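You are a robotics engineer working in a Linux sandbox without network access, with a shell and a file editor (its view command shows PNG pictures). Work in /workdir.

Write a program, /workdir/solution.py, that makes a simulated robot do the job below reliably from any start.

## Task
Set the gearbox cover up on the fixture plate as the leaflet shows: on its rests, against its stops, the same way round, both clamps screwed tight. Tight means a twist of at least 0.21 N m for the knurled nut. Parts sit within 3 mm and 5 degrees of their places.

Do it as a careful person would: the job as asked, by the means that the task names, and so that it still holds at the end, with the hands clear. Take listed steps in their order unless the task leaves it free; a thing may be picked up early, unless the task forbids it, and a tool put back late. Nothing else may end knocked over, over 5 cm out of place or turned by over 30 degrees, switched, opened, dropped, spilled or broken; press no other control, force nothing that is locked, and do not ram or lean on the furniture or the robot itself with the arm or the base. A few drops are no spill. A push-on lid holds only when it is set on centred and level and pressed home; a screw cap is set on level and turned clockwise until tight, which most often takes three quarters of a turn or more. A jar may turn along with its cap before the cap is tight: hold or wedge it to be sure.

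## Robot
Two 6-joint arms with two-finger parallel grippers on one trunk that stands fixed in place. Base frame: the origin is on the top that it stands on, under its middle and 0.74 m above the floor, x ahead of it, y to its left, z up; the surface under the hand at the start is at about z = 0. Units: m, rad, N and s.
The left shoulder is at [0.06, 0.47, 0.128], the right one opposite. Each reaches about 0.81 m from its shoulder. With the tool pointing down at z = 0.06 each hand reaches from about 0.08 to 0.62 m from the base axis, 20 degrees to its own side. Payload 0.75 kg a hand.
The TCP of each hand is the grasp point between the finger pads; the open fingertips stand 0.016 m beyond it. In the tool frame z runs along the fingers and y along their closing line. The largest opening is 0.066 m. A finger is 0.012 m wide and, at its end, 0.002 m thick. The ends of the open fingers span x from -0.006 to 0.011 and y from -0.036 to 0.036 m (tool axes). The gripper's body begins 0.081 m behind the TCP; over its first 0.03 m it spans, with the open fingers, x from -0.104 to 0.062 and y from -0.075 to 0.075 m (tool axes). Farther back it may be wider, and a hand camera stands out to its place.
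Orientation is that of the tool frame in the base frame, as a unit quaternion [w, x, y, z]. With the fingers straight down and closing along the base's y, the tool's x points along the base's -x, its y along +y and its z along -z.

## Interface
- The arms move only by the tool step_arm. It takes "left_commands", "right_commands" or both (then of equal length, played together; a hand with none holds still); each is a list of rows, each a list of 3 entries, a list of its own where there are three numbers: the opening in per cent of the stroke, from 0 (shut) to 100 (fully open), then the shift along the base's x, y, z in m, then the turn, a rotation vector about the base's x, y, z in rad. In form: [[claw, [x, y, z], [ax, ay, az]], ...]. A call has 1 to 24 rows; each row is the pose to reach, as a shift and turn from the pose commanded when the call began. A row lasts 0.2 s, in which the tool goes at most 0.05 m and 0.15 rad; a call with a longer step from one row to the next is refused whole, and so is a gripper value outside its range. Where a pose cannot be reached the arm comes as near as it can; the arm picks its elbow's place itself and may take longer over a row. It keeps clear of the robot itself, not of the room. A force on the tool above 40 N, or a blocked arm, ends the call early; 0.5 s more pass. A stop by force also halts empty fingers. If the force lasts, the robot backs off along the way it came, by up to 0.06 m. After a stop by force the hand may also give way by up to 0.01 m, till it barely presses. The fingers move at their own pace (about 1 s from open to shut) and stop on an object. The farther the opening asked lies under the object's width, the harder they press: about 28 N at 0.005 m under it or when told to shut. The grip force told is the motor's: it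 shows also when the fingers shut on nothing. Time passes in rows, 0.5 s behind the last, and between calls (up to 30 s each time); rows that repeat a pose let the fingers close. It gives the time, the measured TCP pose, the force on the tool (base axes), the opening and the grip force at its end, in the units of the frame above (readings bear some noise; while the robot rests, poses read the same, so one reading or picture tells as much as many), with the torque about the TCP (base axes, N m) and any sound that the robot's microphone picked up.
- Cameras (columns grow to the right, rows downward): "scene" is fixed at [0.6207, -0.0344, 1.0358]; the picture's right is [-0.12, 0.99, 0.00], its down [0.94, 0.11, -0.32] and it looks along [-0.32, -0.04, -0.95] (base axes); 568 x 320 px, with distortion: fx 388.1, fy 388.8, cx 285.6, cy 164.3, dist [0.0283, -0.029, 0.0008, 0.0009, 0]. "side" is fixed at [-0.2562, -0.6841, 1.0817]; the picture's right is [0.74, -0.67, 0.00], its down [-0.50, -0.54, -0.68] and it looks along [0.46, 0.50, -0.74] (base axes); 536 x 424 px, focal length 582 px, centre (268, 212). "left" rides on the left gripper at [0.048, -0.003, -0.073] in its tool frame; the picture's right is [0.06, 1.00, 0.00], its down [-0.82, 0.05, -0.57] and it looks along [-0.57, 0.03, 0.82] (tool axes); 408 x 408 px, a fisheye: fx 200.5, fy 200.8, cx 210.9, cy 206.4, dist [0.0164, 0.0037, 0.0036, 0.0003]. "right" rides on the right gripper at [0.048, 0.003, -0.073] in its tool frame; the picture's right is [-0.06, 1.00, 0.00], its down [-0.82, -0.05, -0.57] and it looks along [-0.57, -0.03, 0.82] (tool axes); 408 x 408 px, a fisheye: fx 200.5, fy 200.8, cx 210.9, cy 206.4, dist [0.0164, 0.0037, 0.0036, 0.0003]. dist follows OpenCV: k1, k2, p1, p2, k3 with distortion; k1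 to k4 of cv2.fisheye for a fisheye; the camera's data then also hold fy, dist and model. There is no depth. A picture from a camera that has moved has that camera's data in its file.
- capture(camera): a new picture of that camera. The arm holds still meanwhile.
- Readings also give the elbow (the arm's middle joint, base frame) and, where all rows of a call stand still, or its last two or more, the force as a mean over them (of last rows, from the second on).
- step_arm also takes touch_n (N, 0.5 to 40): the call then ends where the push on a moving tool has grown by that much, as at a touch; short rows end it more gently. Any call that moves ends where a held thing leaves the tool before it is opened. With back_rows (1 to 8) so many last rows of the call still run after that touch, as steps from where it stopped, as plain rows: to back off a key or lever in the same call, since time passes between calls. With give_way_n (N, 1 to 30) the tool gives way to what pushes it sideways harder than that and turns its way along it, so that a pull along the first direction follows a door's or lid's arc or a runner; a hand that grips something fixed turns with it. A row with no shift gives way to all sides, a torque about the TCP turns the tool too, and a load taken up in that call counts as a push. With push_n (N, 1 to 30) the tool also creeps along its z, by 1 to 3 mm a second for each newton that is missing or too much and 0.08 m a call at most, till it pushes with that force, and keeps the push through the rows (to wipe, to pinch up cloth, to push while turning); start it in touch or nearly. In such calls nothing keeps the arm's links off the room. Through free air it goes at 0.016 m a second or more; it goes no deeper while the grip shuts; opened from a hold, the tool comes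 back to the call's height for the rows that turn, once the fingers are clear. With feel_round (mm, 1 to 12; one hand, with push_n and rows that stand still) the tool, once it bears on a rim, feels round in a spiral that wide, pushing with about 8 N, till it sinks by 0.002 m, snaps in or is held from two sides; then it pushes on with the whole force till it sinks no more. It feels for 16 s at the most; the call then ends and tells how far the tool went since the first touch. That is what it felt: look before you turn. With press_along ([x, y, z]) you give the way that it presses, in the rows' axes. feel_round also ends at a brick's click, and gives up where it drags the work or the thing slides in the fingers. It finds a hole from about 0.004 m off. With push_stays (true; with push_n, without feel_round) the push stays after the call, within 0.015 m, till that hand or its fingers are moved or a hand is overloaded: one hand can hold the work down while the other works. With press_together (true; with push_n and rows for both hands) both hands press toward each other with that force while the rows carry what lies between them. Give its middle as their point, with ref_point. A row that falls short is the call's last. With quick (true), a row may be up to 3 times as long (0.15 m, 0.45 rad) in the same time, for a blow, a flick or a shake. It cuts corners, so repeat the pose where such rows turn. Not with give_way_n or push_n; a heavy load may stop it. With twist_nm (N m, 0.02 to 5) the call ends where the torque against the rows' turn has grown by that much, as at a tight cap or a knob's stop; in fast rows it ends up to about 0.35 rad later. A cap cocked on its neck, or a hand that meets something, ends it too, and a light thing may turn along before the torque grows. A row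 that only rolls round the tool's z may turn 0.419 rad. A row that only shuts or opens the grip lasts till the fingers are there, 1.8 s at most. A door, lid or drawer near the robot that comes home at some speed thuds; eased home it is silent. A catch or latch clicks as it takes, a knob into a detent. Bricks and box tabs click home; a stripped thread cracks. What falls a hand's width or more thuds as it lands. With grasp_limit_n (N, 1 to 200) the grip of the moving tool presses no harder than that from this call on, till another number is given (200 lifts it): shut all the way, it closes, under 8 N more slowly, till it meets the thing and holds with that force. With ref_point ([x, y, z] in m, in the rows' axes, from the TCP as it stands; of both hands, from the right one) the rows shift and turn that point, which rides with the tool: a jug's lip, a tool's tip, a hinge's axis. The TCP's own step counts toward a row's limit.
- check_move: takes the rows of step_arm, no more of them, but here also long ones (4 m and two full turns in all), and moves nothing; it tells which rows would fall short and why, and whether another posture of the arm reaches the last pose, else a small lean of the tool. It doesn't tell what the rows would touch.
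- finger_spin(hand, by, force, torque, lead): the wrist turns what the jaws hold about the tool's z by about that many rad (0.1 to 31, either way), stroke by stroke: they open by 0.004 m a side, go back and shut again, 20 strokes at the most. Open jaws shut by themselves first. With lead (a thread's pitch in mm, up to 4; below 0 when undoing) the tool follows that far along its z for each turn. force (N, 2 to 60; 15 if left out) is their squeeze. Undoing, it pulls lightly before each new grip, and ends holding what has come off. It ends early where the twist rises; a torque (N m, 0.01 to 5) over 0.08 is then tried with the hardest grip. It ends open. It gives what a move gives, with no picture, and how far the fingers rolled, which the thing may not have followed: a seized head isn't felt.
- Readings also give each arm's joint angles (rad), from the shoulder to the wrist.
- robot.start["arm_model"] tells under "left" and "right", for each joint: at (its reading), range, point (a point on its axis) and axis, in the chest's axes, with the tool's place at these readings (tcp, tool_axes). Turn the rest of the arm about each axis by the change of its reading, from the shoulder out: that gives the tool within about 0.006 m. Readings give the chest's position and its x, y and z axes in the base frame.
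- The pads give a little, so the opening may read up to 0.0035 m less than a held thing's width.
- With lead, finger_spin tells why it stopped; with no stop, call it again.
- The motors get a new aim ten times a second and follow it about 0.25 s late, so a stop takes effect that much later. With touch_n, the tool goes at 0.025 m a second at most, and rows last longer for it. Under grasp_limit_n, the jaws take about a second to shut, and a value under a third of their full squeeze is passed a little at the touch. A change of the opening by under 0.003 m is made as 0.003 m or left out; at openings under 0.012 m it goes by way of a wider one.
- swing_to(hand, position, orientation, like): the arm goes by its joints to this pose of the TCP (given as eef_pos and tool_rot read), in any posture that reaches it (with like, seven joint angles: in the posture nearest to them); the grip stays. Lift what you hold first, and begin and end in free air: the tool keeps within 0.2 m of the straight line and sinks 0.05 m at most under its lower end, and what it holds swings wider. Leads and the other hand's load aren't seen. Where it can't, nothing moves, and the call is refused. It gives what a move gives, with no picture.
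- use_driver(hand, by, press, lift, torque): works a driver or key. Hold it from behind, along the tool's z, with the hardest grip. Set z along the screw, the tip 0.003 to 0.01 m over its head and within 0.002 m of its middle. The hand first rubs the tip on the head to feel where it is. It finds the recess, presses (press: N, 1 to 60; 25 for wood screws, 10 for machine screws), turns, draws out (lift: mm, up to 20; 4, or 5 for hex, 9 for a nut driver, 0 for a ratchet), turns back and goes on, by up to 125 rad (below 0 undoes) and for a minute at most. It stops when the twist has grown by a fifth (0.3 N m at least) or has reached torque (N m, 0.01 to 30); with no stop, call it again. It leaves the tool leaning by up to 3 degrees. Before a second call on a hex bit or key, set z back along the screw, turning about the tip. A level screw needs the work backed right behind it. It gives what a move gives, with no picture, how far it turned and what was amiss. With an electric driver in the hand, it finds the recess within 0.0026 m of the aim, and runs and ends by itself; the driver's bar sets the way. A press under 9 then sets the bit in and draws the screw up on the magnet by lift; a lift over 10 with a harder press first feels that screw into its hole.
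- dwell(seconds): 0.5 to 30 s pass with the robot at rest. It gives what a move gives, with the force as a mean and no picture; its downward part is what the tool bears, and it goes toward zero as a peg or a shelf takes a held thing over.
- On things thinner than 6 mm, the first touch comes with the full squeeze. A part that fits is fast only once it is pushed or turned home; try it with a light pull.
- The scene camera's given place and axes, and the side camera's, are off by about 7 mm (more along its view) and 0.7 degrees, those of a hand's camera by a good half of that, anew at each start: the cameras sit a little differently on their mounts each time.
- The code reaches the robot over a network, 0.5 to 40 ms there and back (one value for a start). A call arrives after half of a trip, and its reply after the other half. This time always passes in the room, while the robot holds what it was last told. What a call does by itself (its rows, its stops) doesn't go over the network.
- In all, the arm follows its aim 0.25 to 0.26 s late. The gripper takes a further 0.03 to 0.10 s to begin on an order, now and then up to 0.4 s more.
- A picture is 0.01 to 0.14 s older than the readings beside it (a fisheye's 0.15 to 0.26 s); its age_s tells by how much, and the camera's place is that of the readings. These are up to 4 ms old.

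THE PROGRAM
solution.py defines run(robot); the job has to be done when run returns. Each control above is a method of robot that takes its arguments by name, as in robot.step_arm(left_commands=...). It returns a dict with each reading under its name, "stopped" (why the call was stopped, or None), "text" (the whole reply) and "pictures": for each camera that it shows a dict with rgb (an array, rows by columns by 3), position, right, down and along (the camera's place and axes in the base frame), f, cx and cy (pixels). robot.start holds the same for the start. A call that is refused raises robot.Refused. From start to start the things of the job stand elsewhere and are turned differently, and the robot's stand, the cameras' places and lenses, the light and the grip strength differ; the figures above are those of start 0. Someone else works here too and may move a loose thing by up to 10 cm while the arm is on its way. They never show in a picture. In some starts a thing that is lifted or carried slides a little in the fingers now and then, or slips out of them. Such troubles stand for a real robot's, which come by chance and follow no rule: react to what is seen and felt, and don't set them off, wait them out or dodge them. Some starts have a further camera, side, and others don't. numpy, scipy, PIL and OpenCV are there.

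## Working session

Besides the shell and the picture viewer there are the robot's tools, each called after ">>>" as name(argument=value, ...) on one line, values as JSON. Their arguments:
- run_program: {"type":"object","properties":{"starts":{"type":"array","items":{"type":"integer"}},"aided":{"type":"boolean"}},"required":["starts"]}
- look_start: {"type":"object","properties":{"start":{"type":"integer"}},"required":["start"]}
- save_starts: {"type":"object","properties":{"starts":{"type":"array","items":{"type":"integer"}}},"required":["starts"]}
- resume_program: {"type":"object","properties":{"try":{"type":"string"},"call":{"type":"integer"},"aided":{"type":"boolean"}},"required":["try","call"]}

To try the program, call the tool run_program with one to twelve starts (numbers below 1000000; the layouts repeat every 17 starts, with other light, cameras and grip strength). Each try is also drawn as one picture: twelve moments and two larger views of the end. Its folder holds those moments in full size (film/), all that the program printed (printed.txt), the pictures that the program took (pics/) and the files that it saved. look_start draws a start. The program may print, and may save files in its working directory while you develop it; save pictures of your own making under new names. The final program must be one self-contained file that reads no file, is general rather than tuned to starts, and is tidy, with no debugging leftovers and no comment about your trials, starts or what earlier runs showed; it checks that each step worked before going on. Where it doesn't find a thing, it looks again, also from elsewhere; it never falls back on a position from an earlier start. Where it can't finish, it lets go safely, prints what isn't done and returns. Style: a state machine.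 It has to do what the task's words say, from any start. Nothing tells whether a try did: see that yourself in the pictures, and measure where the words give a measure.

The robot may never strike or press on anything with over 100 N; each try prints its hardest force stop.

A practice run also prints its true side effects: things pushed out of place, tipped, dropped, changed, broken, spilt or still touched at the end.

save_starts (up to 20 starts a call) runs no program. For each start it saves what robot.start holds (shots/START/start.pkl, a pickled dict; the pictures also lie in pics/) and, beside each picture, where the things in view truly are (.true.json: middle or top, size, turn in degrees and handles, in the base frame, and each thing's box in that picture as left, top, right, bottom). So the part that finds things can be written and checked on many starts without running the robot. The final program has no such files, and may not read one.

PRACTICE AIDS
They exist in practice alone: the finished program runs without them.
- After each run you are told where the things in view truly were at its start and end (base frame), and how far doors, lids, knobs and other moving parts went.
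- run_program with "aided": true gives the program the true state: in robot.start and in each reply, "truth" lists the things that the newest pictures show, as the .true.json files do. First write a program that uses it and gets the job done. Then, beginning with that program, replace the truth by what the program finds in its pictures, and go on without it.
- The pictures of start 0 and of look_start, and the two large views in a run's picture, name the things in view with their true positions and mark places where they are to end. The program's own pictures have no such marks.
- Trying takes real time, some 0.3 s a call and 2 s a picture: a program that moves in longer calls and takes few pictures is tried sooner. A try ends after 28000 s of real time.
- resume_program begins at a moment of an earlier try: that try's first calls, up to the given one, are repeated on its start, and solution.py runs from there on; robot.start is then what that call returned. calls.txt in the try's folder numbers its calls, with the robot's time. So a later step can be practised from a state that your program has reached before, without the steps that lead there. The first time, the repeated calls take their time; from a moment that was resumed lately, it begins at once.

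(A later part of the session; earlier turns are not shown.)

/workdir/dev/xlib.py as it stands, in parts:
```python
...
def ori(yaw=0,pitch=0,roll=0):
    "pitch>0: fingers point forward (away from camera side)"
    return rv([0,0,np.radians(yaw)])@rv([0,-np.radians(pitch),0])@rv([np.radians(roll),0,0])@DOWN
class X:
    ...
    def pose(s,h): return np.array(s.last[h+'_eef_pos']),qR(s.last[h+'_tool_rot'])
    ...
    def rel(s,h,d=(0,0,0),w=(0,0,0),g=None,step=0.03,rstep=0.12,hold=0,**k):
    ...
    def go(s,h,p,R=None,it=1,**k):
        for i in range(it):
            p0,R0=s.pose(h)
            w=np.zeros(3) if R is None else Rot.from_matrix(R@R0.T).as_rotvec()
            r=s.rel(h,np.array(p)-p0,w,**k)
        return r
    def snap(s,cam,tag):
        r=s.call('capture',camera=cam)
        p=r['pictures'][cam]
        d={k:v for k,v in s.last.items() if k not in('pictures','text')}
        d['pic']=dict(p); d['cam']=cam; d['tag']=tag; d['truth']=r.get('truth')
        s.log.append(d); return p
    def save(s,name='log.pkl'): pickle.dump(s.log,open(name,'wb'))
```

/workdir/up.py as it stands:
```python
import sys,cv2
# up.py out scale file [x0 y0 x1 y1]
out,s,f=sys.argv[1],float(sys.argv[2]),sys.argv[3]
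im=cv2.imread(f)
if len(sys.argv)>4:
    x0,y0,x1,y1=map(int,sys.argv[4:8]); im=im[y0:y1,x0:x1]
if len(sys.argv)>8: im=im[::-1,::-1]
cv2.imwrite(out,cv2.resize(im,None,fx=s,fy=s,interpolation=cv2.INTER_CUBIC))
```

```bash
cd /workdir; cat > sheet.py <<'E'
import sys,cv2,numpy as np
# sheet.py out cols scale [crop=x0,y0,x1,y1] files...   (hand pictures are turned upright)
out,cols,s=sys.argv[1],int(sys.argv[2]),float(sys.argv[3]); fs=sys.argv[4:]
crop=None
if fs[0].startswith('crop='): crop=list(map(int,fs[0][5:].split(','))); fs=fs[1:]
ims=[]
for f in fs:
    im=cv2.imread(f); hand=im.shape[:2]==(408,408)
    if crop: im=im[crop[1]:crop[3],crop[0]:crop[2]]
    if hand: im=im[::-1,::-1]
    im=cv2.resize(im,None,fx=s,fy=s,interpolation=cv2.INTER_CUBIC)
    cv2.putText(im,f.split('/')[-1][:-4],(5,18),0,0.6,(0,255,0),2); ims.append(im)
H=max(i.shape[0] for i in ims);W=max(i.shape[1] for i in ims)
rows=-(-len(ims)//cols); S=np.zeros((rows*H,cols*W,3),np.uint8)
for k,i in enumerate(ims): S[k//cols*H:k//cols*H+i.shape[0],k%cols*W:k%cols*W+i.shape[1]]=i
cv2.imwrite(out,S)
E
P=runs/003_start0/pics; python3 sheet.py v/a.png 2 2 $P/010_right.png $P/013_right.png $P/016_right.png $P/020_right.png;  python3 sheet.py v/b.png 3 2.6 crop=90,90,330,330 $P/027_right.png $P/030_right.png $P/034_right.png $P/037_right.png $P/043_right.png $P/047_right.png; python3 sheet.py v/c.png 3 1.5 $P/053_right.png $P/056_right.png $P/062_left.png $P/070_left.png $P/074_left.png $P/080_left.png
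```

```text
(no output)
```

View /workdir/v/a.png

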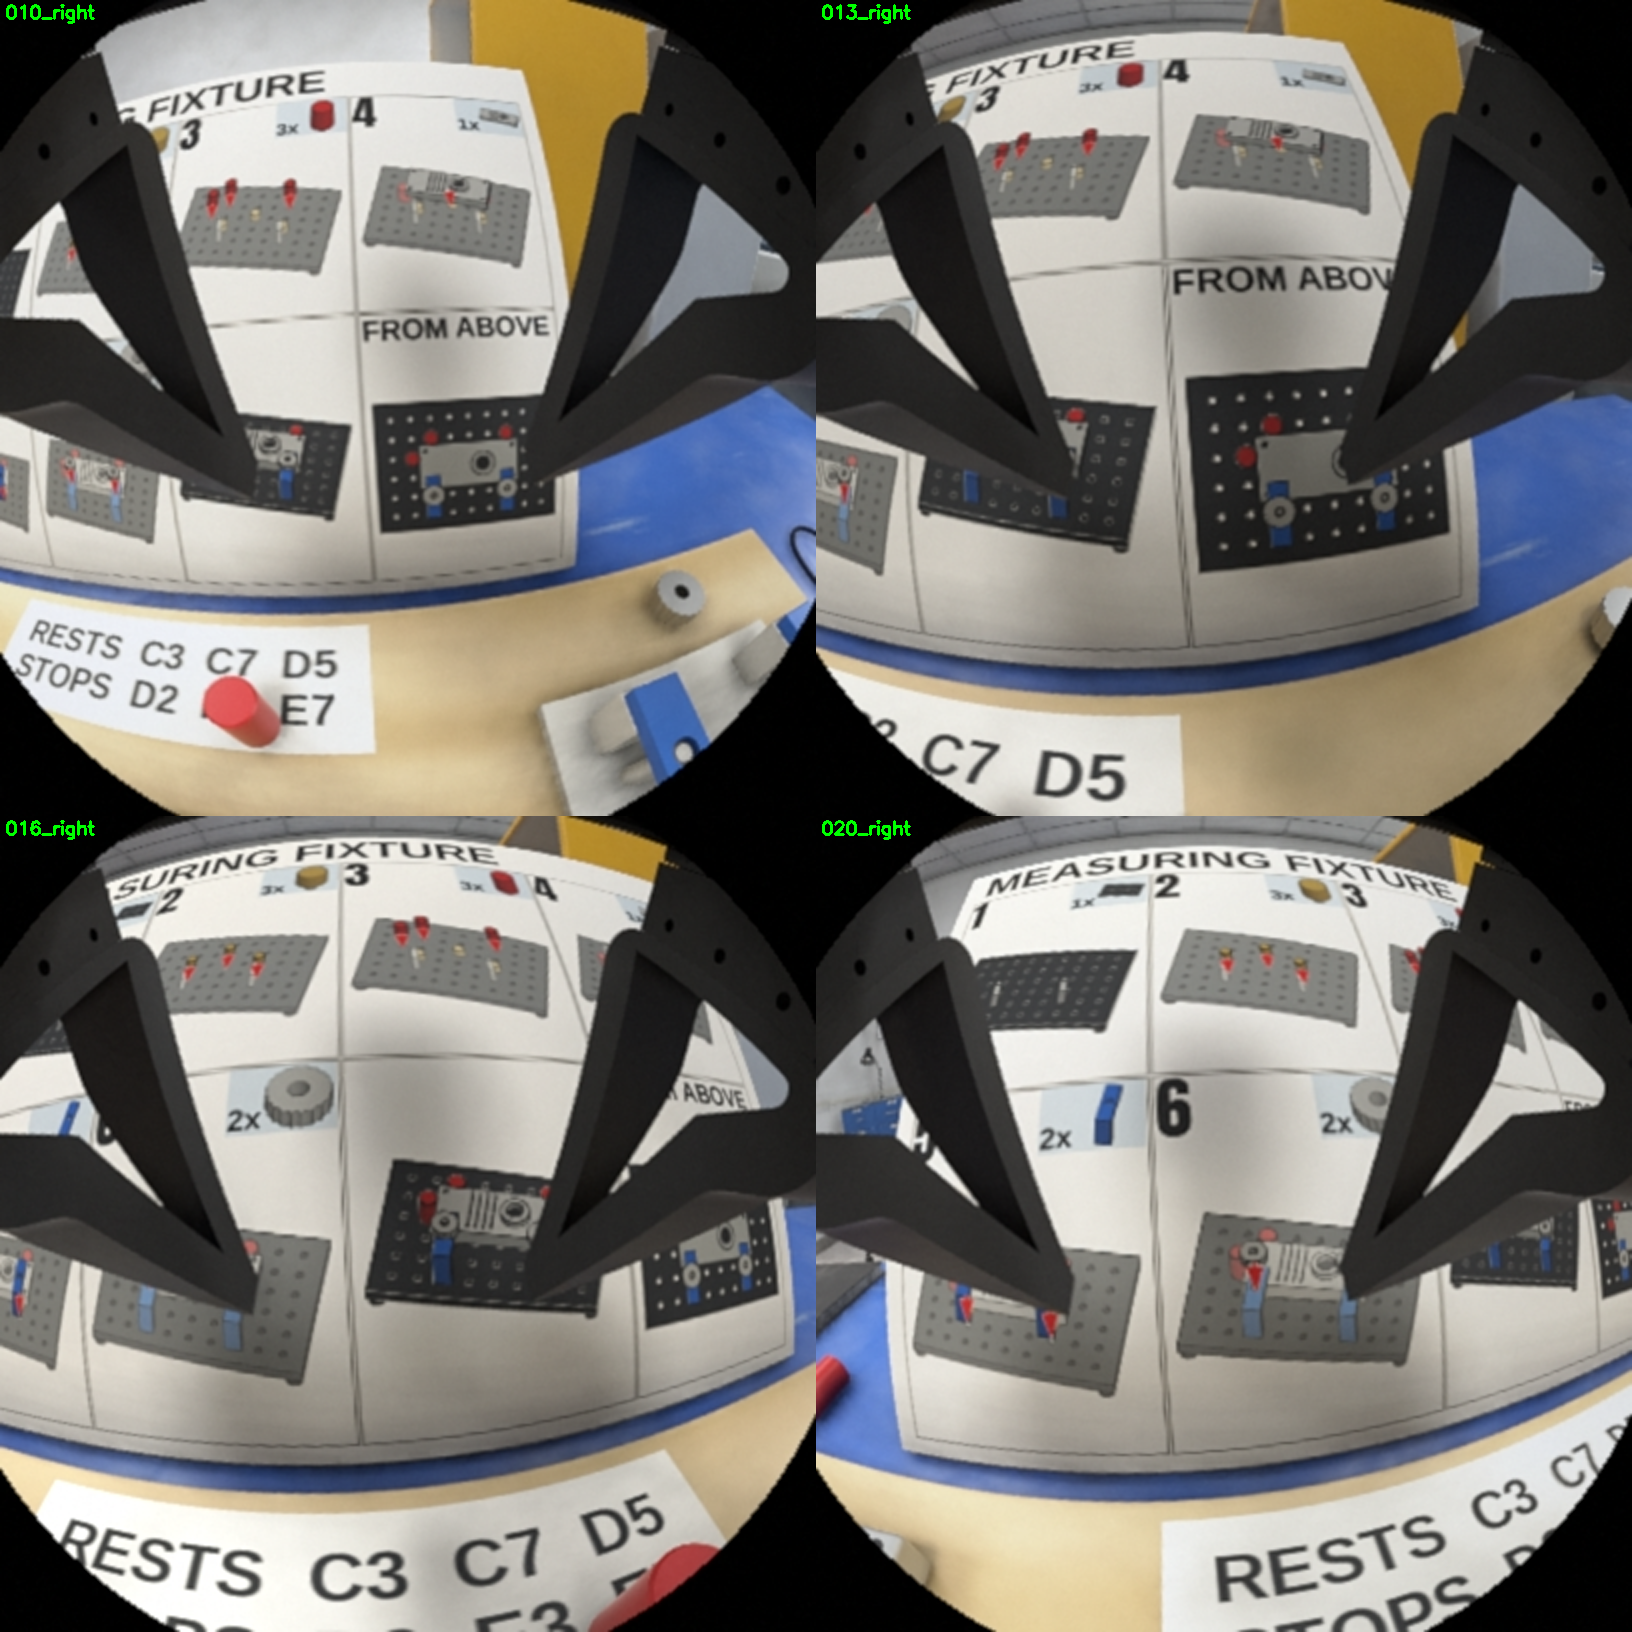

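View /workdir/v/b.png

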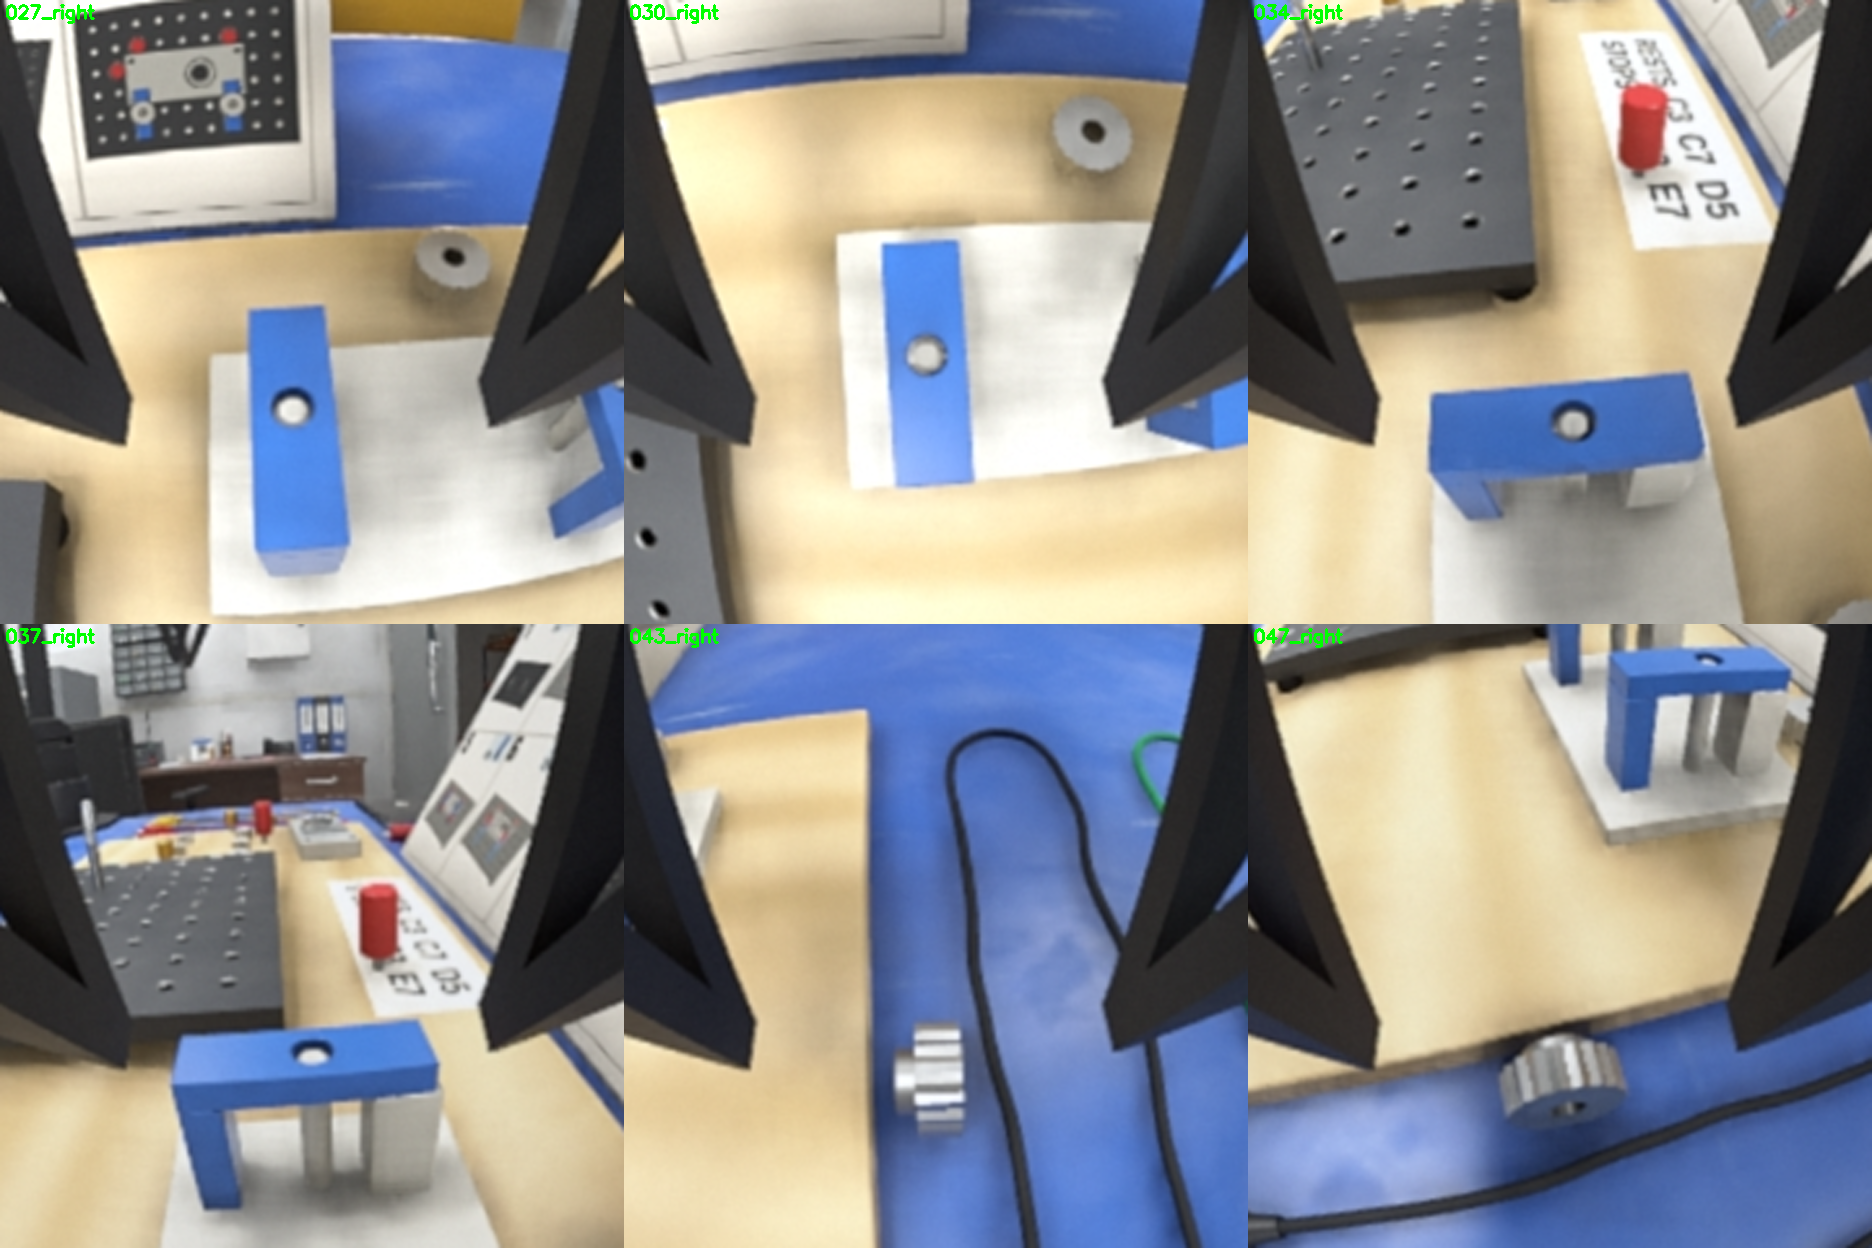

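View /workdir/v/c.png

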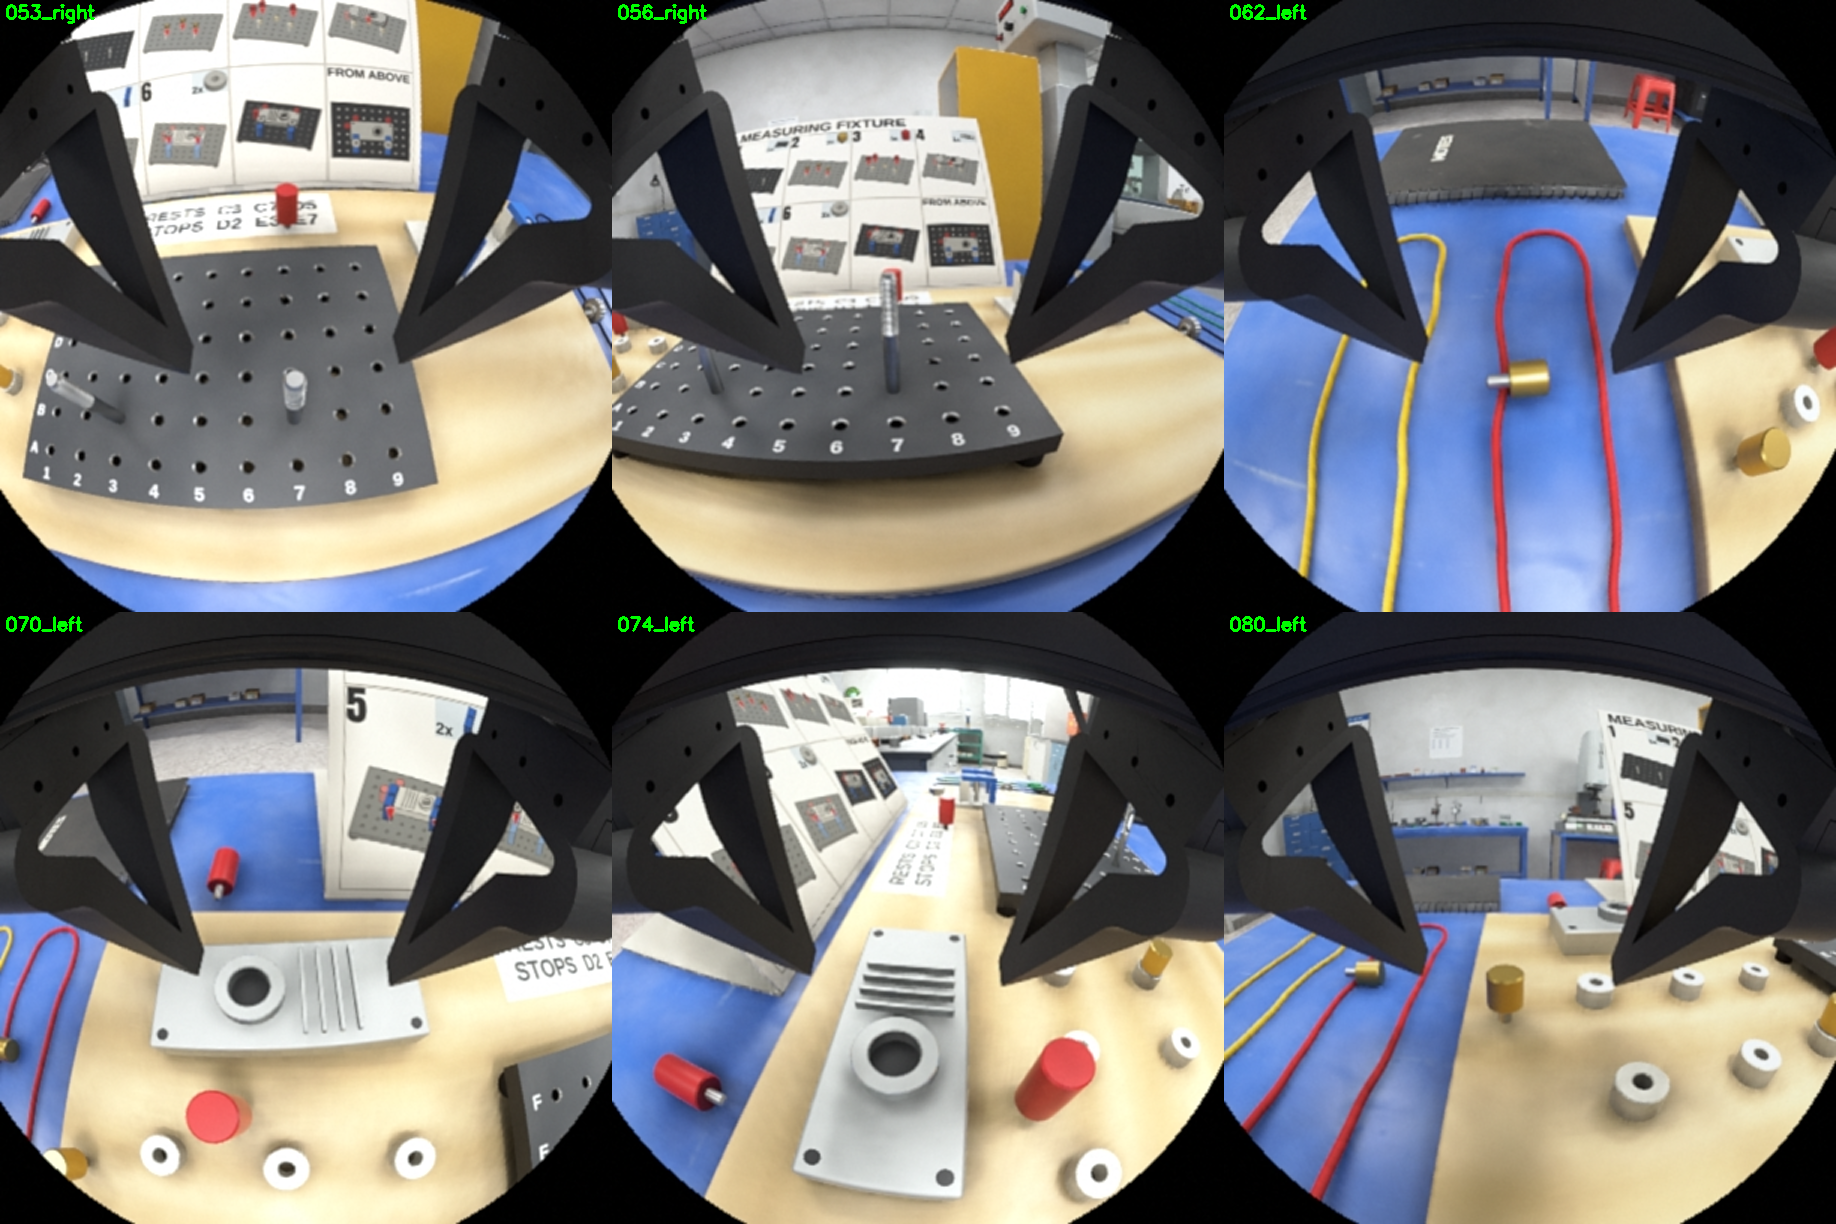

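```bash
cd /workdir; P=runs/003_start0/pics; python3 up.py v/a.png 5 $P/053_right.png 100 60 400 260 1; python3 up.py v/b.png 6 $P/013_right.png 90 110 240 240 1; python3 - <<'E'
import pickle,numpy as np
L=pickle.load(open('runs/003_start0/log.pkl','rb'))
for d in L:
    h=d['cam']; print(d['tag'],d[h+'_eef_pos'],d[h+'_tool_rot'],d[h+'_contact_force'],d[h+'_joint angles'],d['pic']['age_s'])
print({k:(type(v),getattr(v,'dtype',None)) for k,v in L[0]['pic'].items()}); print(L[0]['pic']['position'])
E
```

```text
a [0.4001, -0.2006, 0.1378] [0.0, -0.001, 1.0, 0.002] [-2.8, -2.3, 0.8] [0.668, 0.281, 0.0, 1.499, 0.003, 1.361, 0.665] 0.207
leaf1 [0.5009, -0.1999, 0.1392] [0.219, 0.002, 0.976, -0.001] [-7.0, -5.7, 0.1] [0.651, 0.337, 0.0, 1.473, -0.318, 0.997, 0.784] 0.213
leaf2 [0.5414, -0.2004, 0.0908] [0.303, 0.003, 0.953, 0.002] [1.2, 1.3, 4.0] [0.634, 0.433, 0.0, 1.555, -0.548, 0.71, 0.977] 0.229
leaf3 [0.5393, -0.0989, 0.0887] [0.301, 0.001, 0.954, -0.002] [-8.4, -9.9, -0.9] [0.794, 0.66, 0.0, 1.169, -0.536, 0.934, 1.035] 0.224
leaf4 [0.5406, -0.004, 0.0915] [0.301, -0.001, 0.954, 0.001] [-2.2, -2.1, 2.0] [0.904, 1.147, 0.0, 0.229, -0.475, 1.379, 0.901] 0.23
clamp [0.427, -0.2817, 0.0855] [-0.003, -0.002, 1.0, -0.003] [-7.9, -4.4, -1.5] [0.475, 0.271, 0.0, 1.698, -0.002, 1.182, 0.471] 0.216
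clamp [0.4318, -0.2794, 0.0955] [-0.26, 0.001, 0.966, 0.001] [-2.6, -0.5, 0.3] [0.382, 0.599, 0.0, 1.222, 0.197, 1.81, 0.384] 0.222
clamp [0.4299, -0.2797, 0.0952] [-0.001, 0.708, -0.706, -0.002] [10.5, 5.3, 0.1] [0.473, 0.264, 0.0, 1.672, 0.005, 1.206, -1.103] 0.226
clamp [0.4307, -0.3008, 0.0892] [0.19, -0.68, 0.685, 0.182] [6.3, 0.3, 0.9] [0.183, 0.188, 0.0, 1.908, 0.621, 1.021, -1.709] 0.208
nut [0.3577, -0.4556, 0.056] [-0.003, 0.0, 1.0, 0.0] [-3.9, -1.7, 1.4] [0.049, -0.016, 0.0, 2.203, 0.0, 0.963, 0.049] 0.208
nut [0.3596, -0.4539, 0.0568] [-0.003, -0.645, 0.764, 0.003] [0.2, -0.8, 0.0] [0.052, -0.012, 0.0, 2.194, 0.002, 0.969, -1.353] 0.223
stud [0.3106, -0.1398, 0.1178] [-0.002, -0.002, 1.0, -0.001] [0.7, 1.6, 2.7] [0.92, 0.237, 0.0, 1.632, 0.003, 1.278, 0.915] 0.222
stud [0.2502, -0.1409, 0.0981] [0.302, 0.001, 0.953, -0.002] [2.3, 9.0, -2.3] [1.346, 0.086, 0.0, 2.049, -0.73, 0.997, 1.752] 0.227
rest [0.4229, 0.3322, 0.0491] [0.002, -0.003, 1.0, -0.001] [2.7, -1.3, 5.2] [0.363, 0.248, 0.0, 1.869, 0.002, 1.023, 0.367] 0.197
cover [0.4721, 0.1388, 0.1248] [0.01, 0.002, 1.0, -0.003] [3.6, -3.4, 4.6] [0.681, 0.634, 0.0, 0.972, -0.007, 1.518, 0.675] 0.221
cover [0.469, 0.1397, 0.083] [-0.004, -0.002, 1.0, 0.002] [-3.7, 1.6, 1.3] [0.679, 0.658, 0.0, 1.068, 0.002, 1.424, 0.681] 0.194
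cover [0.4714, 0.1406, 0.0846] [0.132, 0.633, 0.754, -0.112] [13.3, -8.2, -0.1] [0.579, 0.487, 0.0, 1.4, 0.297, 1.033, -0.941] 0.198
rest [0.3551, 0.2409, 0.0642] [0.307, 0.003, 0.952, -0.005] [0.4, 0.4, -1.4] [0.904, 0.019, 0.0, 2.283, -0.902, 0.613, 1.597] 0.208
{'position': (<class 'numpy.ndarray'>, dtype('float64')), 'right': (<class 'numpy.ndarray'>, dtype('float64')), 'down': (<class 'numpy.ndarray'>, dtype('float64')), 'along': (<class 'numpy.ndarray'>, dtype('float64')), 'f': (<class 'float'>, None), 'cx': (<class 'float'>, None), 'cy': (<class 'float'>, None), 'fy': (<class 'float'>, None), 'dist': (<class 'numpy.ndarray'>, dtype('float64')), 'model': (<class 'str'>, None), 'age_s': (<class 'float'>, None), 'rgb': (<class 'numpy.ndarray'>, dtype('uint8'))}
[ 0.3522 -0.1972  0.2106]
```

View /workdir/v/a.png

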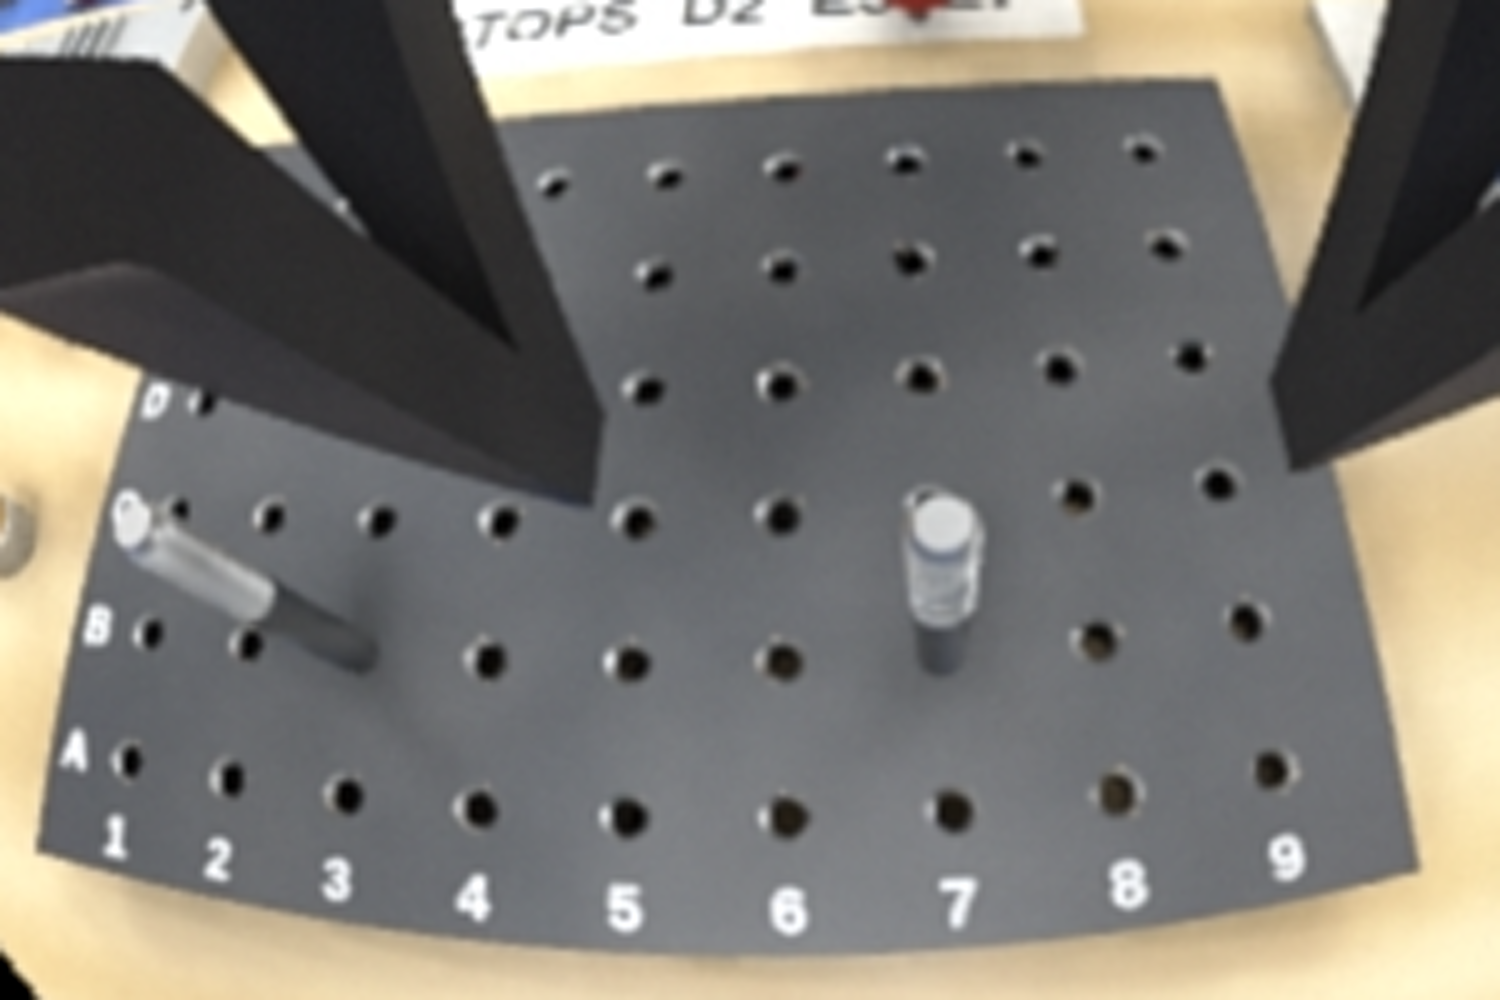

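```bash
cd /workdir; cat dev/xlib.py > solution.py; cat >> solution.py <<'E'
def run(robot):
    x=X(robot); rng=np.random.default_rng(1)
    pl=[t for t in robot.start['truth'] if t['name']=='fixture plate'][0]
    c=np.array(pl['centre'])
    pickle.dump({k:v for k,v in robot.start.items()},open('start.pkl','wb'))
    for h,o,sg in (('right','left',-1),('left','right',1)):
        x.go(o,[0.25,-sg*0.42,0.22],ori(0,0))
        x.go(h,[c[0],c[1],0.17],ori(0,0),it=2); x.snap(h,'0')
        for y in (40,80,120,60,0,-40,-80,-120,-60,0):
            x.go(h,[c[0],c[1],0.15],ori(y-sg*30,0),it=1,hold=1); x.snap(h,'roll')
        for i in range(26):
            p=np.array([c[0]-0.04,c[1]+sg*0.05,0.18])+rng.uniform(-1,1,3)*[0.07,0.16,0.05]
            R=ori(rng.uniform(-100,100)-sg*30,rng.uniform(-30,25),rng.uniform(-20,20))
            x.go(h,p,R,it=1,hold=1); x.snap(h,'r')
        x.go(h,[c[0],c[1],0.14],ori(0,0),it=2,hold=1); x.snap(h,'small0')
        for d in ([1,0,0],[1,0,0],[1,0,0],[1,0,0],[-1,0,0],[-1,0,0],[-1,0,0],[-1,0,0],[-1,0,0],[-1,0,0],[0,1,0],[0,1,0],[0,1,0],[0,1,0],[0,-1,0],[0,-1,0],[0,-1,0],[0,-1,0],[0,-1,0],[0,-1,0],[0,0,1],[0,0,1],[0,0,1],[0,0,1],[0,0,-1],[0,0,-1],[0,0,-1],[0,0,-1],[0,0,-1],[0,0,-1]):
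            p0,_=x.pose(h); r=x.rel(h,np.array(d)*0.001); p1,_=x.pose(h)
            print(h,d,(p1-p0)*1000,r[h+'_contact_force'])
            x.snap(h,'small')
        for g in (60,30,0):
            x.rel(h,g=g,hold=3); x.snap(h,'grip'); print(g,x.last[h+'_width'],x.last[h+'_gripper_force'])
        x.rel(h,g=100,hold=3)
        x.go(h,[c[0],c[1],0.22],ori(0,0))
    x.save()
E
```

```text
(no output)
```

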